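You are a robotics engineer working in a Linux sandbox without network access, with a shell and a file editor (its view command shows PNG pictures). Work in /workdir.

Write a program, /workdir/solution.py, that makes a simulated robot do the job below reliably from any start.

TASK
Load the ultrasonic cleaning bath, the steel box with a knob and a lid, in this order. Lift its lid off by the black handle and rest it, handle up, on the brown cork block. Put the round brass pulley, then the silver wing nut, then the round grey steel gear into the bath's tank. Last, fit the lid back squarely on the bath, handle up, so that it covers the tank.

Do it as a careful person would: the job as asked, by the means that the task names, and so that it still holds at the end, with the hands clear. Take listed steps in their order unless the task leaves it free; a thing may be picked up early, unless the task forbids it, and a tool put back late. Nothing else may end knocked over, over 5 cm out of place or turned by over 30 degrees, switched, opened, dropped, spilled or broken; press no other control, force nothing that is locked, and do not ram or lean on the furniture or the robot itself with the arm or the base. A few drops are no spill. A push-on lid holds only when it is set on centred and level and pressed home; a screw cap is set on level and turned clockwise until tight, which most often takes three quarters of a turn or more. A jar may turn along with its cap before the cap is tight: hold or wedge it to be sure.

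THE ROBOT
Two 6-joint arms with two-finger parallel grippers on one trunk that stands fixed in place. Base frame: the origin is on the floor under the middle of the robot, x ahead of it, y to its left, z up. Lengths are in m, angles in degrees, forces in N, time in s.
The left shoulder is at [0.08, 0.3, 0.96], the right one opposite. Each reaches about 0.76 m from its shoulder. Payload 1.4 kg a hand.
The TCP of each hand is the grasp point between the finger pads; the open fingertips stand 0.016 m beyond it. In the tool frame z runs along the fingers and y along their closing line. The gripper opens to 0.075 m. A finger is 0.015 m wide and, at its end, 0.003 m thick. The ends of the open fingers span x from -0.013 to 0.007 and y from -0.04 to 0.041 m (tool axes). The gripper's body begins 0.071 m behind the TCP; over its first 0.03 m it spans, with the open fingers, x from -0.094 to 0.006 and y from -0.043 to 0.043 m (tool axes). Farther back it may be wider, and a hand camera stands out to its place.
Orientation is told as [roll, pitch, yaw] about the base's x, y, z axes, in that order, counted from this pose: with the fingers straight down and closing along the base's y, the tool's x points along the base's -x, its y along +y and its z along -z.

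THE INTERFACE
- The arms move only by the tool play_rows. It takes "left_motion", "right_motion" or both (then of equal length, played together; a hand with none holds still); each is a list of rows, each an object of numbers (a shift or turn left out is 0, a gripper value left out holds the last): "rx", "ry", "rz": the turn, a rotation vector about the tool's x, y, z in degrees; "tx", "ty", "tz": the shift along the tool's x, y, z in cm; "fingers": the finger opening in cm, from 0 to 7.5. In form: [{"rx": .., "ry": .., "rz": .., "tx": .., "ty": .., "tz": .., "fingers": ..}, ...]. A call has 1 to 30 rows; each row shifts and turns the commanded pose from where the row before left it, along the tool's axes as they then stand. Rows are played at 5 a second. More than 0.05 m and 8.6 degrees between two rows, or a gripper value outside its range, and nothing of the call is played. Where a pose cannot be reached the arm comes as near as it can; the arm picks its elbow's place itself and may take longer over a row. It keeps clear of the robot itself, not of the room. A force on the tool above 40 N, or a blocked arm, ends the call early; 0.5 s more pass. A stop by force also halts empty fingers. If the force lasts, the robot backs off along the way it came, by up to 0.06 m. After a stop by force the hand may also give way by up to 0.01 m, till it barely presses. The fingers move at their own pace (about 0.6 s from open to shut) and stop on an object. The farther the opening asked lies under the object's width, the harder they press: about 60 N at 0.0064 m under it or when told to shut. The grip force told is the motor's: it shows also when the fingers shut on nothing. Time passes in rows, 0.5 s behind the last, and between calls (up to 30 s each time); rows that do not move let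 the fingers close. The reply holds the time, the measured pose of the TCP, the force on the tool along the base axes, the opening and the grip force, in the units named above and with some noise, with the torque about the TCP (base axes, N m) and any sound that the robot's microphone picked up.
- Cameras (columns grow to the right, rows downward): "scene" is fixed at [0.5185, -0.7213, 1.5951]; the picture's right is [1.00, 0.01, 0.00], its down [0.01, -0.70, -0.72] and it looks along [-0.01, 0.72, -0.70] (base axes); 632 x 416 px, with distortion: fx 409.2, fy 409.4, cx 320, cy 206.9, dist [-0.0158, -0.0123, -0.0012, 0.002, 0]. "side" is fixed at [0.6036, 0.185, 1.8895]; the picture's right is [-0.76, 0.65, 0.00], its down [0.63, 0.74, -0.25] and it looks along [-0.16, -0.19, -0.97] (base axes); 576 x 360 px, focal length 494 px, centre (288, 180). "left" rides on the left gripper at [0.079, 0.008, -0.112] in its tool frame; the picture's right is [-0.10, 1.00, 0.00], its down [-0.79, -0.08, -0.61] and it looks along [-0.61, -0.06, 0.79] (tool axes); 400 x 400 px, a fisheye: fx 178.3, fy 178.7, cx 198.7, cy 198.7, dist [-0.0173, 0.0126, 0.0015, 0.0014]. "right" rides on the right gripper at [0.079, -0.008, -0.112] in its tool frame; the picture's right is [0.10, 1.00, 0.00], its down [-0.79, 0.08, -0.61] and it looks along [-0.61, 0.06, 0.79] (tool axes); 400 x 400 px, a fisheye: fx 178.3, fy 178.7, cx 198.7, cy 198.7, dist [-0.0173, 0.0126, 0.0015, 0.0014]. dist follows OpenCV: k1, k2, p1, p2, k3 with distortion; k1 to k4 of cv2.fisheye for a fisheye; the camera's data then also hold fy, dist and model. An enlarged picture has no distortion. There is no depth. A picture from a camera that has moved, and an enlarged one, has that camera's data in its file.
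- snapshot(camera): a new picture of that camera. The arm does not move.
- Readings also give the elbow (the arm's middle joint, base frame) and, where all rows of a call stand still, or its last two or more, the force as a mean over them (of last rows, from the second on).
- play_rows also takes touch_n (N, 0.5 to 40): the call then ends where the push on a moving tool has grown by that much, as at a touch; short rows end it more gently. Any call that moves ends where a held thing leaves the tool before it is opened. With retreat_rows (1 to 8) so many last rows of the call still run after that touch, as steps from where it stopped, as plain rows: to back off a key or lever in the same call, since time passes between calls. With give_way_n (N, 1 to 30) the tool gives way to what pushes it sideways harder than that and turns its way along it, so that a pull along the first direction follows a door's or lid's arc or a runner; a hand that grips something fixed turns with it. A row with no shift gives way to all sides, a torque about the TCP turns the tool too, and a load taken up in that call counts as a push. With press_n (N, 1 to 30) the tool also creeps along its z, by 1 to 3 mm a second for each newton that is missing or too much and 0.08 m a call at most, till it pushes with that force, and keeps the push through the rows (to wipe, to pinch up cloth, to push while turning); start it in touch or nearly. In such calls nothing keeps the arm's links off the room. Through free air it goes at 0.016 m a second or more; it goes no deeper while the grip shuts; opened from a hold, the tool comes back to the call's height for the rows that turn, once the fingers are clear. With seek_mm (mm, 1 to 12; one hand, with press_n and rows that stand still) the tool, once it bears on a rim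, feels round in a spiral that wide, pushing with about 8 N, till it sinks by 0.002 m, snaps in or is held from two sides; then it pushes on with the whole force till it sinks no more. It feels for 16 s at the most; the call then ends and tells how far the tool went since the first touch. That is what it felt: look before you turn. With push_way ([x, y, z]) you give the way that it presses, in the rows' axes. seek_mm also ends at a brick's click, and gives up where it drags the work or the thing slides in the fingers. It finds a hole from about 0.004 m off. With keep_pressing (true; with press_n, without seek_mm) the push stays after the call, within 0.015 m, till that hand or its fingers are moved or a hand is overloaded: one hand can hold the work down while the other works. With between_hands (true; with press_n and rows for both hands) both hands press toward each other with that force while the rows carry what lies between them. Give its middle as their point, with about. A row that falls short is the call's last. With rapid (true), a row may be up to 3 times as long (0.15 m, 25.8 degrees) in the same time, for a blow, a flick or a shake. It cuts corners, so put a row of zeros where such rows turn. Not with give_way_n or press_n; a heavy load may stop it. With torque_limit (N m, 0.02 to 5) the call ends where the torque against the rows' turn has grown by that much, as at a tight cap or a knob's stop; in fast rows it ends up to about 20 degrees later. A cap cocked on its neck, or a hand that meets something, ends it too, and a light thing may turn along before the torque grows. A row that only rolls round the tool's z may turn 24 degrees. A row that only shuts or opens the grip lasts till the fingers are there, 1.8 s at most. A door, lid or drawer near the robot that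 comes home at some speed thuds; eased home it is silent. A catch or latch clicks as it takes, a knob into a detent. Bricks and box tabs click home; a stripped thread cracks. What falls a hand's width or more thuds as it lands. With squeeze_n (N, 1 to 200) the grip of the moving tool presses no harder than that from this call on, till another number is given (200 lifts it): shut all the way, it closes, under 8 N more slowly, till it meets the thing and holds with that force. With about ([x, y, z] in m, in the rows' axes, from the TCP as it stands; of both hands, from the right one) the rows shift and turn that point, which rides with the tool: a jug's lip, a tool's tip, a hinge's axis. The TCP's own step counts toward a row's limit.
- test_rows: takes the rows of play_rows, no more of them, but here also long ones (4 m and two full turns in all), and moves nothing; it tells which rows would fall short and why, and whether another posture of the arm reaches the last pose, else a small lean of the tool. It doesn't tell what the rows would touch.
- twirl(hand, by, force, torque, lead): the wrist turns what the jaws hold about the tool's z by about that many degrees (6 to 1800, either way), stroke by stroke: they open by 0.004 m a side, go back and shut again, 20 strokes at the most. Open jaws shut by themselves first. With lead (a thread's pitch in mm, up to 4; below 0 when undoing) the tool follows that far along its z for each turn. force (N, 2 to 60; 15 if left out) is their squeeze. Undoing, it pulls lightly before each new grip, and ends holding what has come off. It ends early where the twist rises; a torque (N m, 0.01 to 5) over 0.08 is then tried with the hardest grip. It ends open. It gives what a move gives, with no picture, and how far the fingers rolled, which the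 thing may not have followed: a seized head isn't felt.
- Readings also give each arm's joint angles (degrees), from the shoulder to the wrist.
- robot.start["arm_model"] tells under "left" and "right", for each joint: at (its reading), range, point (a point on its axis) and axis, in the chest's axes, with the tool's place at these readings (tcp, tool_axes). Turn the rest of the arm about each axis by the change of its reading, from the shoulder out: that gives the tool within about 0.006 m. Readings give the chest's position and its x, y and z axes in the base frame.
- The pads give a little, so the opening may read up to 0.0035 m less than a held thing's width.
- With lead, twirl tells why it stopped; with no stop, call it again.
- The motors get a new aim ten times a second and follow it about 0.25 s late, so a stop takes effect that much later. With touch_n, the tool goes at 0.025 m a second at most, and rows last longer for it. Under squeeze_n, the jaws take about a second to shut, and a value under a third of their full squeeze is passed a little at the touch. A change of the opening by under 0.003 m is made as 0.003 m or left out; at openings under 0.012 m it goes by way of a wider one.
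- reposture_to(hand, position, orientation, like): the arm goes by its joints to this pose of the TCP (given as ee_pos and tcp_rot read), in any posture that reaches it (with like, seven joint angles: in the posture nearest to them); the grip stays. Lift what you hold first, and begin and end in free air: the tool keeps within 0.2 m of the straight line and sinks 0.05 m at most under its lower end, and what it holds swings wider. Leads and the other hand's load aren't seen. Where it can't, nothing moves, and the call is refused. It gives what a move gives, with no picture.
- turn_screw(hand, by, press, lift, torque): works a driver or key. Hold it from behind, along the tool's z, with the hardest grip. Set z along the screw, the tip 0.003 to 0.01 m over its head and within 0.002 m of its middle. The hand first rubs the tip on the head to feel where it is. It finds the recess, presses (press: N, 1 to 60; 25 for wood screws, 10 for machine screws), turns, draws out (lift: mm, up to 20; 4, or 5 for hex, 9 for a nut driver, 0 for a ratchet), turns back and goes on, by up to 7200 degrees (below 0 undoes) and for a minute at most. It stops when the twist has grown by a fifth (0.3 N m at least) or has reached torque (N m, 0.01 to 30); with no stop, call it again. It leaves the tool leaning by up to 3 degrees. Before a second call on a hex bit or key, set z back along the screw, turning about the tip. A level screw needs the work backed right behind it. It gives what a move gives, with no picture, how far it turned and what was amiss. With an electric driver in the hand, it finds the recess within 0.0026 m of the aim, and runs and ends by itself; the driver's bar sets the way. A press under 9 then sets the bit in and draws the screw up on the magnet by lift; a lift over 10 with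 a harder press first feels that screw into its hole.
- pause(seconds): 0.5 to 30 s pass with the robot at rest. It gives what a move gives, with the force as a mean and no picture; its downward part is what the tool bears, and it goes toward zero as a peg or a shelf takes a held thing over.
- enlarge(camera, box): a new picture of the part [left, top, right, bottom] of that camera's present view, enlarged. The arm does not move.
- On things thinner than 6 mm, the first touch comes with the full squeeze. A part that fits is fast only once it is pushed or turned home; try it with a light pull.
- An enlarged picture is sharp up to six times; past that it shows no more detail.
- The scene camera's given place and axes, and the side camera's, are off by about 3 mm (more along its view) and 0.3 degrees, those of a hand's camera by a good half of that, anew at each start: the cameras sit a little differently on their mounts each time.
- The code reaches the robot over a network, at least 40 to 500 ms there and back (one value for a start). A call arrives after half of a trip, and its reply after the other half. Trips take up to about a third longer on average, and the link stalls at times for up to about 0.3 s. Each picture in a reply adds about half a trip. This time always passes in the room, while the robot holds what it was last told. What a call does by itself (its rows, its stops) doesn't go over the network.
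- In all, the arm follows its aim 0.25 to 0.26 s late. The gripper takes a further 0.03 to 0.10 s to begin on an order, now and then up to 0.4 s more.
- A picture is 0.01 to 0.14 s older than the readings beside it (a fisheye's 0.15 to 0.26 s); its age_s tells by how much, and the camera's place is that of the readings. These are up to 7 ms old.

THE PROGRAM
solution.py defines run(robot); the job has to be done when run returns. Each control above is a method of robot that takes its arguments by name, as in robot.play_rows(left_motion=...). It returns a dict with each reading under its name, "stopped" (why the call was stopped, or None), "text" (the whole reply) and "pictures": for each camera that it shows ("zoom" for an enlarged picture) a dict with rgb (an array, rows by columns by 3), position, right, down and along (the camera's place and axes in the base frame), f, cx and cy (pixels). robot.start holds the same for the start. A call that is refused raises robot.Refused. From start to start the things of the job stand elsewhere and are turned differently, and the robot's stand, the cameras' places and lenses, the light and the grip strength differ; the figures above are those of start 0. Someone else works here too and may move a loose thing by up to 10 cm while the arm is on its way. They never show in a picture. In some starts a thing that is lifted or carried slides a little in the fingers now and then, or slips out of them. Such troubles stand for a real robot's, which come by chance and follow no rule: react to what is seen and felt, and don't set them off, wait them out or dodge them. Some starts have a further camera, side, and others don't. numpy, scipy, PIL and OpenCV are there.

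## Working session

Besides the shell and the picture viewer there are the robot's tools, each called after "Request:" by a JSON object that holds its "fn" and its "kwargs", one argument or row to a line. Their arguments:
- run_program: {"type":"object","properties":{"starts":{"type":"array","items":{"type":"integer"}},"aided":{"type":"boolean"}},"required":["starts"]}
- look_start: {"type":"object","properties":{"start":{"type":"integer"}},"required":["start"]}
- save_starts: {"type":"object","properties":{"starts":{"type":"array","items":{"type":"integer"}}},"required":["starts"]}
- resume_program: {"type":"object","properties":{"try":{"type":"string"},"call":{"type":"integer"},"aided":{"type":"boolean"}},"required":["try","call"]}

Start 0 reads:
time_s: 0.0
left_ee_pos: [0.3971, 0.2998, 0.885]
left_tcp_rot: [0.5, 0.0, -0.6]
left_contact_force: [0.5, -1.0, -0.3]
left_moment: [0.0, -0.02, 0.0]
left_gripper_width: 0.075
left_grasp_force: 0.1
left_joint angles: [0.3, 26.7, 0.0, 93.3, 60.0, 90.5, -0.3]
left_elbow: [0.1989, 0.299, 1.1961]
right_ee_pos: [0.398, -0.2973, 0.8842]
right_tcp_rot: [0.3, -0.2, 0.4]
right_contact_force: [-0.2, 0.3, 0.0]
right_moment: [-0.01, -0.01, 0.0]
right_gripper_width: 0.075
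right_grasp_force: 0.0
right_joint angles: [0.3, 26.8, 0.0, 93.3, 59.7, 89.7, -0.1]
right_elbow: [0.1991, -0.2991, 1.1961]
chest position: [-0.0001, 0.0002, 0.9599]
chest axes: [[1.0, 0.0, 0.0], [0.0, 1.0, 0.0], [0.0, 0.0, 1.0]]
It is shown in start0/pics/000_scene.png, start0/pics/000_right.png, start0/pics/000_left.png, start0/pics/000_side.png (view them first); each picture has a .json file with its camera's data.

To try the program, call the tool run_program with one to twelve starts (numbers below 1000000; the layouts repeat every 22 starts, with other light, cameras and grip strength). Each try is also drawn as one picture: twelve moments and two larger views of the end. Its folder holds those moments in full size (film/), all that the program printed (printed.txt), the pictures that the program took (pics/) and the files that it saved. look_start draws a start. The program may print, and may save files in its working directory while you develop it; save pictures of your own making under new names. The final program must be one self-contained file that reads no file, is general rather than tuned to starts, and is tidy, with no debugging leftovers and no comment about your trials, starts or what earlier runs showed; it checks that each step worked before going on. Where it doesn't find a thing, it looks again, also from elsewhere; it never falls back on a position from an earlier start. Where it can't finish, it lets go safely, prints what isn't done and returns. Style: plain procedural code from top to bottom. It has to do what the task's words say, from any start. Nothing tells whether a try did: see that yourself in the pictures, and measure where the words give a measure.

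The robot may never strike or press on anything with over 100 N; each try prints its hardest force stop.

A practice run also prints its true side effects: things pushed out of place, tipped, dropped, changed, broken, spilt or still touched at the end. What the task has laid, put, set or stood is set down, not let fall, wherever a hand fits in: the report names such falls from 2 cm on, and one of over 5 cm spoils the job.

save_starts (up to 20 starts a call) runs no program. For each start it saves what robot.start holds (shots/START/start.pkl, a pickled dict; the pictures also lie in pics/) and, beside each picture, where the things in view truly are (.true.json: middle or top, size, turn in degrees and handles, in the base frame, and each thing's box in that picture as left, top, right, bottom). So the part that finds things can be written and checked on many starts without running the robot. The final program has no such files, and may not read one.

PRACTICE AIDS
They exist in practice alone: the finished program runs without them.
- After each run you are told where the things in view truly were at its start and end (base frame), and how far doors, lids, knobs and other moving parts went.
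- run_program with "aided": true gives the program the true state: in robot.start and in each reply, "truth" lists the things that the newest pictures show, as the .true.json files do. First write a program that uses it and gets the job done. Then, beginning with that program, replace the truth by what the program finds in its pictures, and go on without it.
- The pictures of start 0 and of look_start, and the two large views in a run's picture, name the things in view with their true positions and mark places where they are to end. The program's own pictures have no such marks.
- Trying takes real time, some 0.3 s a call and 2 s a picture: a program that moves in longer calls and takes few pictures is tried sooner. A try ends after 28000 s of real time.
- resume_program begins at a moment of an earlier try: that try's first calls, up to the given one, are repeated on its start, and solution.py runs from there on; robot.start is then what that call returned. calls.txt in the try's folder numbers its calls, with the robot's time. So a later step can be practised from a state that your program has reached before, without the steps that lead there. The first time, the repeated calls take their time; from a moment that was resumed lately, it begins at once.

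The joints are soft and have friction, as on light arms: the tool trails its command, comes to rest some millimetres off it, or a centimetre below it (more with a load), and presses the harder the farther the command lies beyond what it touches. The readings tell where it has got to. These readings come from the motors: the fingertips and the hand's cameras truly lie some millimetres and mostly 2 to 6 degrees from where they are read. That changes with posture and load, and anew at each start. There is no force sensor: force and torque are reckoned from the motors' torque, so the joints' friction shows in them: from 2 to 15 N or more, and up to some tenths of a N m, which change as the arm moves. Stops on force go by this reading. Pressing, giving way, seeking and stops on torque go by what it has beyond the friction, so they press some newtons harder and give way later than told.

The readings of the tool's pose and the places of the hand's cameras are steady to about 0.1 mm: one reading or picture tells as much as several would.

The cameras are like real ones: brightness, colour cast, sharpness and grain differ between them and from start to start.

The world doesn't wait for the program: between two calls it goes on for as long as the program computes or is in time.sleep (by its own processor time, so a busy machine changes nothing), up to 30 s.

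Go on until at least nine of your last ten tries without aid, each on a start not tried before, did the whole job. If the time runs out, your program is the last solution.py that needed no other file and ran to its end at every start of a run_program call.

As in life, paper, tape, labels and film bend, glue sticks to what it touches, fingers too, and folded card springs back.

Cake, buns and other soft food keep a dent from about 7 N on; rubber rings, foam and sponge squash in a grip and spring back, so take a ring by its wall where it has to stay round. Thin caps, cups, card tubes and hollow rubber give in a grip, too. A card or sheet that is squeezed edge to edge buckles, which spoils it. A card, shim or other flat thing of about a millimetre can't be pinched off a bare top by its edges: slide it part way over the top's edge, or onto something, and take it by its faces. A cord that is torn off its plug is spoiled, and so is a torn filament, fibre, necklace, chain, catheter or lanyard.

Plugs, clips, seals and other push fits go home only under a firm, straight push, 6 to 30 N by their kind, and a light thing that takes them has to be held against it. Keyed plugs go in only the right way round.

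```bash
cd /workdir; ls -laR . | head -50; cat start0/pics/*.json; nproc; free -g; python3 -c "import cv2, numpy, scipy; print(cv2.__version__, numpy.__version__, scipy.__version__)"; pip list 2>/dev/null | head -50
```

```text
.:
total 16
drwxr-xr-x  4 agent agent 4096 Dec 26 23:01 .
drwxr-xr-x 22 root  root  4096 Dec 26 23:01 ..
drwxr-xr-x  2 agent agent 4096 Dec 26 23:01 pics
drwxr-xr-x  3 agent agent 4096 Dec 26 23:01 start0

./pics:
total 8
drwxr-xr-x 2 agent agent 4096 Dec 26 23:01 .
drwxr-xr-x 4 agent agent 4096 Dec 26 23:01 ..

./start0:
total 12
drwxr-xr-x 3 agent agent 4096 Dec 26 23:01 .
drwxr-xr-x 4 agent agent 4096 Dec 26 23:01 ..
drwxr-xr-x 2 agent agent 4096 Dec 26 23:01 pics

./start0/pics:
total 1164
drwxr-xr-x 2 agent agent   4096 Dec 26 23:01 .
drwxr-xr-x 3 agent agent   4096 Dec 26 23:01 ..
-rw-r--r-- 1 agent agent    275 Jan  1  1970 000_left.json
-rw-r--r-- 1 agent agent 218986 Jan  1  1970 000_left.png
-rw-r--r-- 1 agent agent    275 Jan  1  1970 000_right.json
-rw-r--r-- 1 agent agent 212962 Jan  1  1970 000_right.png
-rw-r--r-- 1 agent agent    271 Jan  1  1970 000_scene.json
-rw-r--r-- 1 agent agent 369603 Jan  1  1970 000_scene.png
-rw-r--r-- 1 agent agent    197 Jan  1  1970 000_side.json
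-rw-r--r-- 1 agent agent 358726 Jan  1  1970 000_side.png
{"position": [0.3179, 0.3075, 0.9978], "right": [0.1058, 0.9944, 0.0079], "down": [0.7859, -0.0884, 0.6121], "along": [0.6094, -0.0585, -0.7908], "f": 178.3, "cx": 198.7, "cy": 198.7, "fy": 178.7, "dist": [-0.0173, 0.0126, 0.0015, 0.0014], "model": "fisheye", "age_s": 0.218}{"position": [0.3187, -0.3074, 0.9968], "right": [-0.1063, 0.9944, 0.0048], "down": [0.7833, 0.0808, 0.6164], "along": [0.6126, 0.0692, -0.7874], "f": 178.3, "cx": 198.7, "cy": 198.7, "fy": 178.7, "dist": [-0.0173, 0.0126, 0.0015, 0.0014], "model": "fisheye", "age_s": 0.207}{"position": [0.5185, -0.7213, 1.5951], "right": [1.0, 0.0072, 0.0], "down": [0.005, -0.699, -0.7151], "along": [-0.0052, 0.7151, -0.699], "f": 409.2, "cx": 320.0, "cy": 206.9, "fy": 409.4, "dist": [-0.0158, -0.0123, -0.0012, 0.002, 0], "model": "radial", "age_s": 0.104}{"position": [0.6036, 0.185, 1.8895], "right": [-0.7624, 0.6471, 0.0], "down": [0.6268, 0.7385, -0.2483], "along": [-0.1607, -0.1893, -0.9687], "f": 494.5, "cx": 288.0, "cy": 180.0, "age_s": 0.089}2
               total        used        free      shared  buff/cache   available
Mem:               3           0           3           0           0           3
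Swap:              0           0           0
4.12.0 2.3.5 1.16.1
```

View /workdir/start0/pics/000_scene.png

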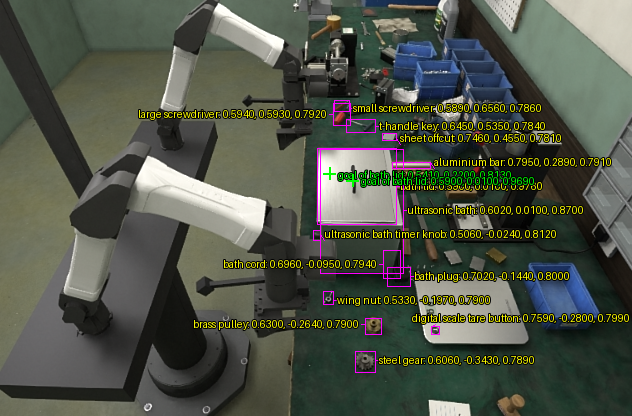

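View /workdir/start0/pics/000_right.png

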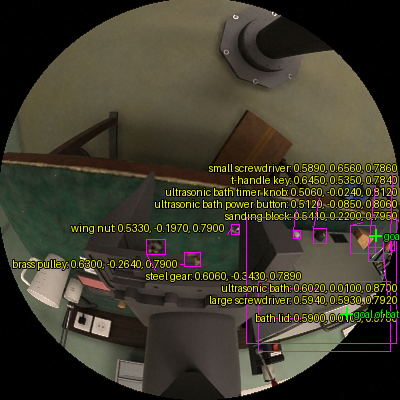

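View /workdir/start0/pics/000_left.png

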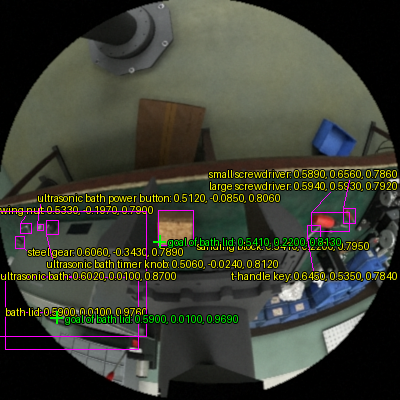

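View /workdir/start0/pics/000_side.png

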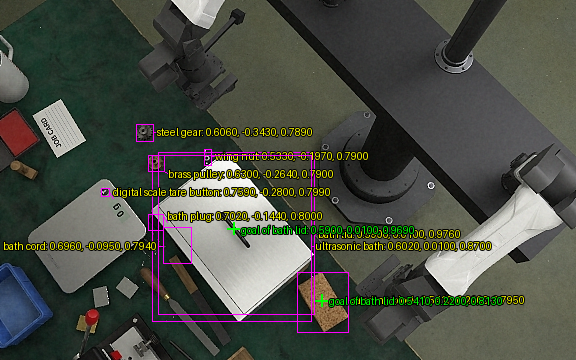

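Request:
{"fn": "save_starts", "kwargs": {
  "starts": [0,1,2,3,4,5,6,7,8,9,10,11,12,13,14,15,16,17,18,19]
}}

```text
shots/0: start.pkl, pics/000_scene.true.json, pics/000_right.true.json, pics/000_left.true.json, pics/000_side.true.json
shots/1: start.pkl, pics/000_scene.true.json, pics/000_right.true.json, pics/000_left.true.json, pics/000_side.true.json
shots/2: start.pkl, pics/000_scene.true.json, pics/000_right.true.json, pics/000_left.true.json, pics/000_side.true.json
shots/3: start.pkl, pics/000_scene.true.json, pics/000_right.true.json, pics/000_left.true.json, pics/000_side.true.json
shots/4: start.pkl, pics/000_scene.true.json, pics/000_right.true.json, pics/000_left.true.json, pics/000_side.true.json
shots/5: start.pkl, pics/000_scene.true.json, pics/000_right.true.json, pics/000_left.true.json, pics/000_side.true.json
shots/6: start.pkl, pics/000_scene.true.json, pics/000_right.true.json, pics/000_left.true.json, pics/000_side.true.json
shots/7: start.pkl, pics/000_scene.true.json, pics/000_right.true.json, pics/000_left.true.json, pics/000_side.true.json
shots/8: start.pkl, pics/000_scene.true.json, pics/000_right.true.json, pics/000_left.true.json, pics/000_side.true.json
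shots/9: start.pkl, pics/000_scene.true.json, pics/000_right.true.json, pics/000_left.true.json, pics/000_side.true.json
shots/10: start.pkl, pics/000_scene.true.json, pics/000_right.true.json, pics/000_left.true.json, pics/000_side.true.json
shots/11: start.pkl, pics/000_scene.true.json, pics/000_right.true.json, pics/000_left.true.json, pics/000_side.true.json
shots/12: start.pkl, pics/000_scene.true.json, pics/000_right.true.json, pics/000_left.true.json, pics/000_side.true.json
shots/13: start.pkl, pics/000_scene.true.json, pics/000_right.true.json, pics/000_left.true.json, pics/000_side.true.json
shots/14: start.pkl, pics/000_scene.true.json, pics/000_right.true.json, pics/000_left.true.json, pics/000_side.true.json
shots/15: start.pkl, pics/000_scene.true.json, pics/000_right.true.json, pics/000_left.true.json, pics/000_side.true.json
shots/16: start.pkl, pics/000_scene.true.json, pics/000_right.true.json, pics/000_left.true.json, pics/000_side.true.json
shots/17: start.pkl, pics/000_scene.true.json, pics/000_right.true.json, pics/000_left.true.json, pics/000_side.true.json
shots/18: start.pkl, pics/000_scene.true.json, pics/000_right.true.json, pics/000_left.true.json, pics/000_side.true.json
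shots/19: start.pkl, pics/000_scene.true.json, pics/000_right.true.json, pics/000_left.true.json, pics/000_side.true.json
```

Request:
{"fn": "save_starts", "kwargs": {
  "starts": [20,21,22,23,24,25,26,27,28,29,30,31,32,33,34,35,36,37,38,39]
}}

```text
shots/20: start.pkl, pics/000_scene.true.json, pics/000_right.true.json, pics/000_left.true.json, pics/000_side.true.json
shots/21: start.pkl, pics/000_scene.true.json, pics/000_right.true.json, pics/000_left.true.json, pics/000_side.true.json
shots/22: start.pkl, pics/000_scene.true.json, pics/000_right.true.json, pics/000_left.true.json, pics/000_side.true.json
shots/23: start.pkl, pics/000_scene.true.json, pics/000_right.true.json, pics/000_left.true.json, pics/000_side.true.json
shots/24: start.pkl, pics/000_scene.true.json, pics/000_right.true.json, pics/000_left.true.json, pics/000_side.true.json
shots/25: start.pkl, pics/000_scene.true.json, pics/000_right.true.json, pics/000_left.true.json, pics/000_side.true.json
shots/26: start.pkl, pics/000_scene.true.json, pics/000_right.true.json, pics/000_left.true.json, pics/000_side.true.json
shots/27: start.pkl, pics/000_scene.true.json, pics/000_right.true.json, pics/000_left.true.json, pics/000_side.true.json
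shots/28: start.pkl, pics/000_scene.true.json, pics/000_right.true.json, pics/000_left.true.json, pics/000_side.true.json
shots/29: start.pkl, pics/000_scene.true.json, pics/000_right.true.json, pics/000_left.true.json, pics/000_side.true.json
shots/30: start.pkl, pics/000_scene.true.json, pics/000_right.true.json, pics/000_left.true.json, pics/000_side.true.json
shots/31: start.pkl, pics/000_scene.true.json, pics/000_right.true.json, pics/000_left.true.json, pics/000_side.true.json
shots/32: start.pkl, pics/000_scene.true.json, pics/000_right.true.json, pics/000_left.true.json, pics/000_side.true.json
shots/33: start.pkl, pics/000_scene.true.json, pics/000_right.true.json, pics/000_left.true.json, pics/000_side.true.json
shots/34: start.pkl, pics/000_scene.true.json, pics/000_right.true.json, pics/000_left.true.json, pics/000_side.true.json
shots/35: start.pkl, pics/000_scene.true.json, pics/000_right.true.json, pics/000_left.true.json, pics/000_side.true.json
shots/36: start.pkl, pics/000_scene.true.json, pics/000_right.true.json, pics/000_left.true.json, pics/000_side.true.json
shots/37: start.pkl, pics/000_scene.true.json, pics/000_right.true.json, pics/000_left.true.json, pics/000_side.true.json
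shots/38: start.pkl, pics/000_scene.true.json, pics/000_right.true.json, pics/000_left.true.json, pics/000_side.true.json
shots/39: start.pkl, pics/000_scene.true.json, pics/000_right.true.json, pics/000_left.true.json, pics/000_side.true.json
```

```bash
cd /workdir; ls shots/0 shots/0/pics; cat shots/0/pics/000_scene.true.json; echo; python3 -c "
import pickle
d=pickle.load(open('shots/0/start.pkl','rb'))
for k,v in d.items():
    if k=='pictures':
        for c,p in v.items(): print(c,{a:(b.shape if hasattr(b,'shape') else b) for a,b in p.items()})
    else: print(k,repr(v))
"
```

```text
shots/0:
pics
start.pkl

shots/0/pics:
000_left.json
000_left.png
000_left.true.json
000_right.json
000_right.png
000_right.true.json
000_scene.json
000_scene.png
000_scene.true.json
000_side.json
000_side.png
000_side.true.json
{"time_s": 0.0, "things": [{"name": "bath lid", "centre": [0.59, 0.01, 0.976], "size": [0.262, 0.168, 0.031], "yaw": -90.0, "tilt": 0, "foot_top_z": [0.96, 0.991], "handles": [[0.59, 0.01, 0.986]], "box": [317, 148, 396, 224]}, {"name": "sanding block", "centre": [0.541, 0.22, 0.795], "size": [0.11, 0.062, 0.03], "yaw": -99.0, "tilt": 0, "foot_top_z": [0.78, 0.81]}, {"name": "brass pulley", "centre": [0.63, -0.264, 0.79], "size": [0.033, 0.033, 0.021], "yaw": 68.0, "tilt": 0, "foot_top_z": [0.78, 0.801], "box": [365, 318, 381, 334]}, {"name": "wing nut", "centre": [0.533, -0.197, 0.79], "size": [0.038, 0.012, 0.019], "yaw": -122.0, "tilt": 0, "foot_top_z": [0.78, 0.799], "box": [323, 291, 333, 304]}, {"name": "steel gear", "centre": [0.606, -0.343, 0.789], "size": [0.038, 0.038, 0.018], "yaw": -12.0, "tilt": 0, "foot_top_z": [0.78, 0.798], "box": [355, 351, 375, 372]}, {"name": "ultrasonic bath", "centre": [0.602, 0.01, 0.87], "size": [0.27, 0.176, 0.18], "yaw":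 -90.0, "tilt": 0, "foot_top_z": [0.78, 0.96], "box": [320, 149, 403, 273]}, {"name": "ultrasonic bath power button", "centre": [0.512, -0.085, 0.806], "handles": [[0.51, -0.085, 0.806]], "moves": "slides", "axis": [1.0, 0.0, 0.0], "now": -0.0, "shut_open": [0.0, 0.002]}, {"name": "ultrasonic bath timer knob", "centre": [0.506, -0.024, 0.812], "handles": [[0.504, -0.024, 0.812]], "moves": "turns", "axis": [1.0, 0.0, 0.0], "pivot": [0.514, -0.024, 0.812], "now": 0.0, "shut_open": [0.0, 270.0], "box": [313, 230, 320, 240]}, {"name": "large screwdriver", "centre": [0.594, 0.593, 0.792], "size": [0.15, 0.025, 0.023], "yaw": -112.0, "tilt": 0, "foot_top_z": [0.78, 0.803], "box": [333, 103, 350, 125]}, {"name": "bath plug", "centre": [0.702, -0.144, 0.8], "size": [0.034, 0.036, 0.041], "yaw": -85.0, "tilt": 5, "foot_top_z": [0.779, 0.822], "box": [387, 267, 410, 286]}, {"name": "t-handle key", "centre": [0.645, 0.535, 0.784], "size": [0.1, 0.06, 0.013], "yaw": -35.0, "tilt": 3, "foot_top_z": [0.775, 0.793], "box": [346, 119, 375, 132]}, {"name": "digital scale tare button", "centre": [0.759, -0.28, 0.799], "handles": [[0.759, -0.28, 0.801]], "moves": "slides", "axis": [0.0, 0.0, -1.0], "now": -0.0, "shut_open": [0.0, 0.002], "box": [431, 326, 439, 334]}, {"name": "bath cord", "centre": [0.696, -0.095, 0.794], "corners": [[0.701, -0.023, 0.796], [0.69, -0.02, 0.801], [0.666, -0.147, 0.813], [0.702, -0.14, 0.789]], "top_z": 0.814, "box": [383, 250, 400, 278]}, {"name": "sheet offcut", "centre": [0.746, 0.455, 0.781], "size": [0.042, 0.049, 0.003], "yaw": -90.0, "tilt": 0, "foot_top_z": [0.78, 0.783], "box": [382, 133, 396, 140]}, {"name": "small screwdriver", "centre": [0.589, 0.656, 0.786], "size": [0.088, 0.012, 0.012], "yaw": -128.0, "tilt": 0, "foot_top_z": [0.78, 0.792], "box":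 [334, 100, 349, 111]}, {"name": "aluminium bar", "centre": [0.795, 0.289, 0.791], "size": [0.016, 0.016, 0.114], "yaw": 87.0, "tilt": 90, "foot_top_z": [0.783, 0.799], "box": [392, 162, 430, 168]}]}
stopped None
text 'time_s: 0.0\nleft_ee_pos: [0.3971, 0.2998, 0.885]\nleft_tcp_rot: [0.5, 0.0, -0.6]\nleft_contact_force: [0.5, -1.0, -0.3]\nleft_moment: [0.0, -0.02, 0.0]\nleft_gripper_width: 0.075\nleft_grasp_force: 0.1\nleft_joint angles: [0.3, 26.7, 0.0, 93.3, 60.0, 90.5, -0.3]\nleft_elbow: [0.1989, 0.299, 1.1961]\nright_ee_pos: [0.398, -0.2973, 0.8842]\nright_tcp_rot: [0.3, -0.2, 0.4]\nright_contact_force: [-0.2, 0.3, 0.0]\nright_moment: [-0.01, -0.01, 0.0]\nright_gripper_width: 0.075\nright_grasp_force: 0.0\nright_joint angles: [0.3, 26.8, 0.0, 93.3, 59.7, 89.7, -0.1]\nright_elbow: [0.1991, -0.2991, 1.1961]\nchest position: [-0.0001, 0.0002, 0.9599]\nchest axes: [[1.0, 0.0, 0.0], [0.0, 1.0, 0.0], [0.0, 0.0, 1.0]]'
time_s 0.0
left_ee_pos [0.3971, 0.2998, 0.885]
left_tcp_rot [0.5, 0.0, -0.6]
left_contact_force [0.5, -1.0, -0.3]
left_moment [0.0, -0.02, 0.0]
left_gripper_width 0.075
left_grasp_force 0.1
left_joint angles [0.3, 26.7, 0.0, 93.3, 60.0, 90.5, -0.3]
left_elbow [0.1989, 0.299, 1.1961]
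right_ee_pos [0.398, -0.2973, 0.8842]
right_tcp_rot [0.3, -0.2, 0.4]
right_contact_force [-0.2, 0.3, 0.0]
right_moment [-0.01, -0.01, 0.0]
right_gripper_width 0.075
right_grasp_force 0.0
right_joint angles [0.3, 26.8, 0.0, 93.3, 59.7, 89.7, -0.1]
right_elbow [0.1991, -0.2991, 1.1961]
chest position [-0.0001, 0.0002, 0.9599]
chest axes [[1.0, 0.0, 0.0], [0.0, 1.0, 0.0], [0.0, 0.0, 1.0]]
scene {'position': (3,), 'right': (3,), 'down': (3,), 'along': (3,), 'f': 409.2, 'cx': 320.0, 'cy': 206.9, 'fy': 409.4, 'dist': (5,), 'model': 'radial', 'age_s': 0.104, 'rgb': (416, 632, 3)}
right {'position': (3,), 'right': (3,), 'down': (3,), 'along': (3,), 'f': 178.3, 'cx': 198.7, 'cy': 198.7, 'fy': 178.7, 'dist': (4,), 'model': 'fisheye', 'age_s': 0.207, 'rgb': (400, 400, 3)}
left {'position': (3,), 'right': (3,), 'down': (3,), 'along': (3,), 'f': 178.3, 'cx': 198.7, 'cy': 198.7, 'fy': 178.7, 'dist': (4,), 'model': 'fisheye', 'age_s': 0.218, 'rgb': (400, 400, 3)}
side {'position': (3,), 'right': (3,), 'down': (3,), 'along': (3,), 'f': 494.5, 'cx': 288.0, 'cy': 180.0, 'age_s': 0.089, 'rgb': (360, 576, 3)}
arm_model {'left': {'at': [0.28, 26.73, 0.0, 93.28, 59.98, 90.48, -0.28], 'range': [[-148.0, 173.0], [-88.0, 118.0], [0.0, 0.0], [2.0, 175.0], [-88.0, 88.0], [2.0, 178.0], [-118.0, 118.0]], 'point': [[0.06, 0.3, -0.0409], [0.08, 0.2999, 0.0], [0.08, 0.2999, 0.0], [0.1987, 0.2993, 0.2358], [0.4409, 0.2981, 0.1652], [0.4804, 0.2979, 0.0912], [0.4409, 0.2984, 0.0559]], 'axis': [[0.0, 0.0, -1.0], [0.0049, 1.0, 0.0], [0.0, 0.0, 0.0], [0.0049, 1.0, 0.0], [0.0049, 1.0, 0.0], [1.0, -0.0049, 0.0002], [-0.0002, -0.0083, 1.0]], 'slides': [False, False, False, False, False, False, False], 'tcp': [0.397, 0.2999, -0.0751], 'tool_axes': [[-1.0, 0.0098, -0.0001], [0.0098, 0.9999, 0.0083], [0.0002, 0.0083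, -1.0]]}, 'right': {'at': [0.31, 26.79, 0.0, 93.3, 59.67, 89.69, -0.12], 'range': [[-148.0, 173.0], [-88.0, 118.0], [0.0, 0.0], [2.0, 175.0], [-88.0, 88.0], [2.0, 178.0], [-118.0, 118.0]], 'point': [[0.06, -0.3, -0.0409], [0.08, -0.2999, 0.0], [0.08, -0.2999, 0.0], [0.199, -0.2992, 0.2357], [0.4411, -0.2979, 0.1648], [0.4809, -0.2977, 0.0909], [0.4415, -0.2977, 0.0555]], 'axis': [[0.0, 0.0, 1.0], [-0.0054, 1.0, 0.0], [0.0, 0.0, 0.0], [-0.0054, 1.0, 0.0], [-0.0054, 1.0, 0.0], [-1.0, -0.0054, -0.0042], [0.0041, 0.0055, -1.0]], 'slides': [False, False, False, False, False, False, False], 'tcp': [0.398, -0.2973, -0.0757], 'tool_axes': [[-1.0, -0.0075, -0.0042], [-0.0075, 1.0, 0.0055], [0.0041, 0.0055, -1.0]]}}
```

Request:
{"fn": "save_starts", "kwargs": {
  "starts": [40,41,42,43,44,45,46,47,48,49,50,51,52,53,54,55,56,57,58,59]
}}

```text
shots/40: start.pkl, pics/000_scene.true.json, pics/000_right.true.json, pics/000_left.true.json, pics/000_side.true.json
shots/41: start.pkl, pics/000_scene.true.json, pics/000_right.true.json, pics/000_left.true.json, pics/000_side.true.json
shots/42: start.pkl, pics/000_scene.true.json, pics/000_right.true.json, pics/000_left.true.json, pics/000_side.true.json
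shots/43: start.pkl, pics/000_scene.true.json, pics/000_right.true.json, pics/000_left.true.json, pics/000_side.true.json
shots/44: start.pkl, pics/000_scene.true.json, pics/000_right.true.json, pics/000_left.true.json, pics/000_side.true.json
shots/45: start.pkl, pics/000_scene.true.json, pics/000_right.true.json, pics/000_left.true.json, pics/000_side.true.json
shots/46: start.pkl, pics/000_scene.true.json, pics/000_right.true.json, pics/000_left.true.json, pics/000_side.true.json
shots/47: start.pkl, pics/000_scene.true.json, pics/000_right.true.json, pics/000_left.true.json, pics/000_side.true.json
shots/48: start.pkl, pics/000_scene.true.json, pics/000_right.true.json, pics/000_left.true.json, pics/000_side.true.json
shots/49: start.pkl, pics/000_scene.true.json, pics/000_right.true.json, pics/000_left.true.json, pics/000_side.true.json
shots/50: start.pkl, pics/000_scene.true.json, pics/000_right.true.json, pics/000_left.true.json, pics/000_side.true.json
shots/51: start.pkl, pics/000_scene.true.json, pics/000_right.true.json, pics/000_left.true.json, pics/000_side.true.json
shots/52: start.pkl, pics/000_scene.true.json, pics/000_right.true.json, pics/000_left.true.json, pics/000_side.true.json
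shots/53: start.pkl, pics/000_scene.true.json, pics/000_right.true.json, pics/000_left.true.json, pics/000_side.true.json
shots/54: start.pkl, pics/000_scene.true.json, pics/000_right.true.json, pics/000_left.true.json, pics/000_side.true.json
shots/55: start.pkl, pics/000_scene.true.json, pics/000_right.true.json, pics/000_left.true.json, pics/000_side.true.json
shots/56: start.pkl, pics/000_scene.true.json, pics/000_right.true.json, pics/000_left.true.json, pics/000_side.true.json
shots/57: start.pkl, pics/000_scene.true.json, pics/000_right.true.json, pics/000_left.true.json, pics/000_side.true.json
shots/58: start.pkl, pics/000_scene.true.json, pics/000_right.true.json, pics/000_left.true.json, pics/000_side.true.json
shots/59: start.pkl, pics/000_scene.true.json, pics/000_right.true.json, pics/000_left.true.json, pics/000_side.true.json
```

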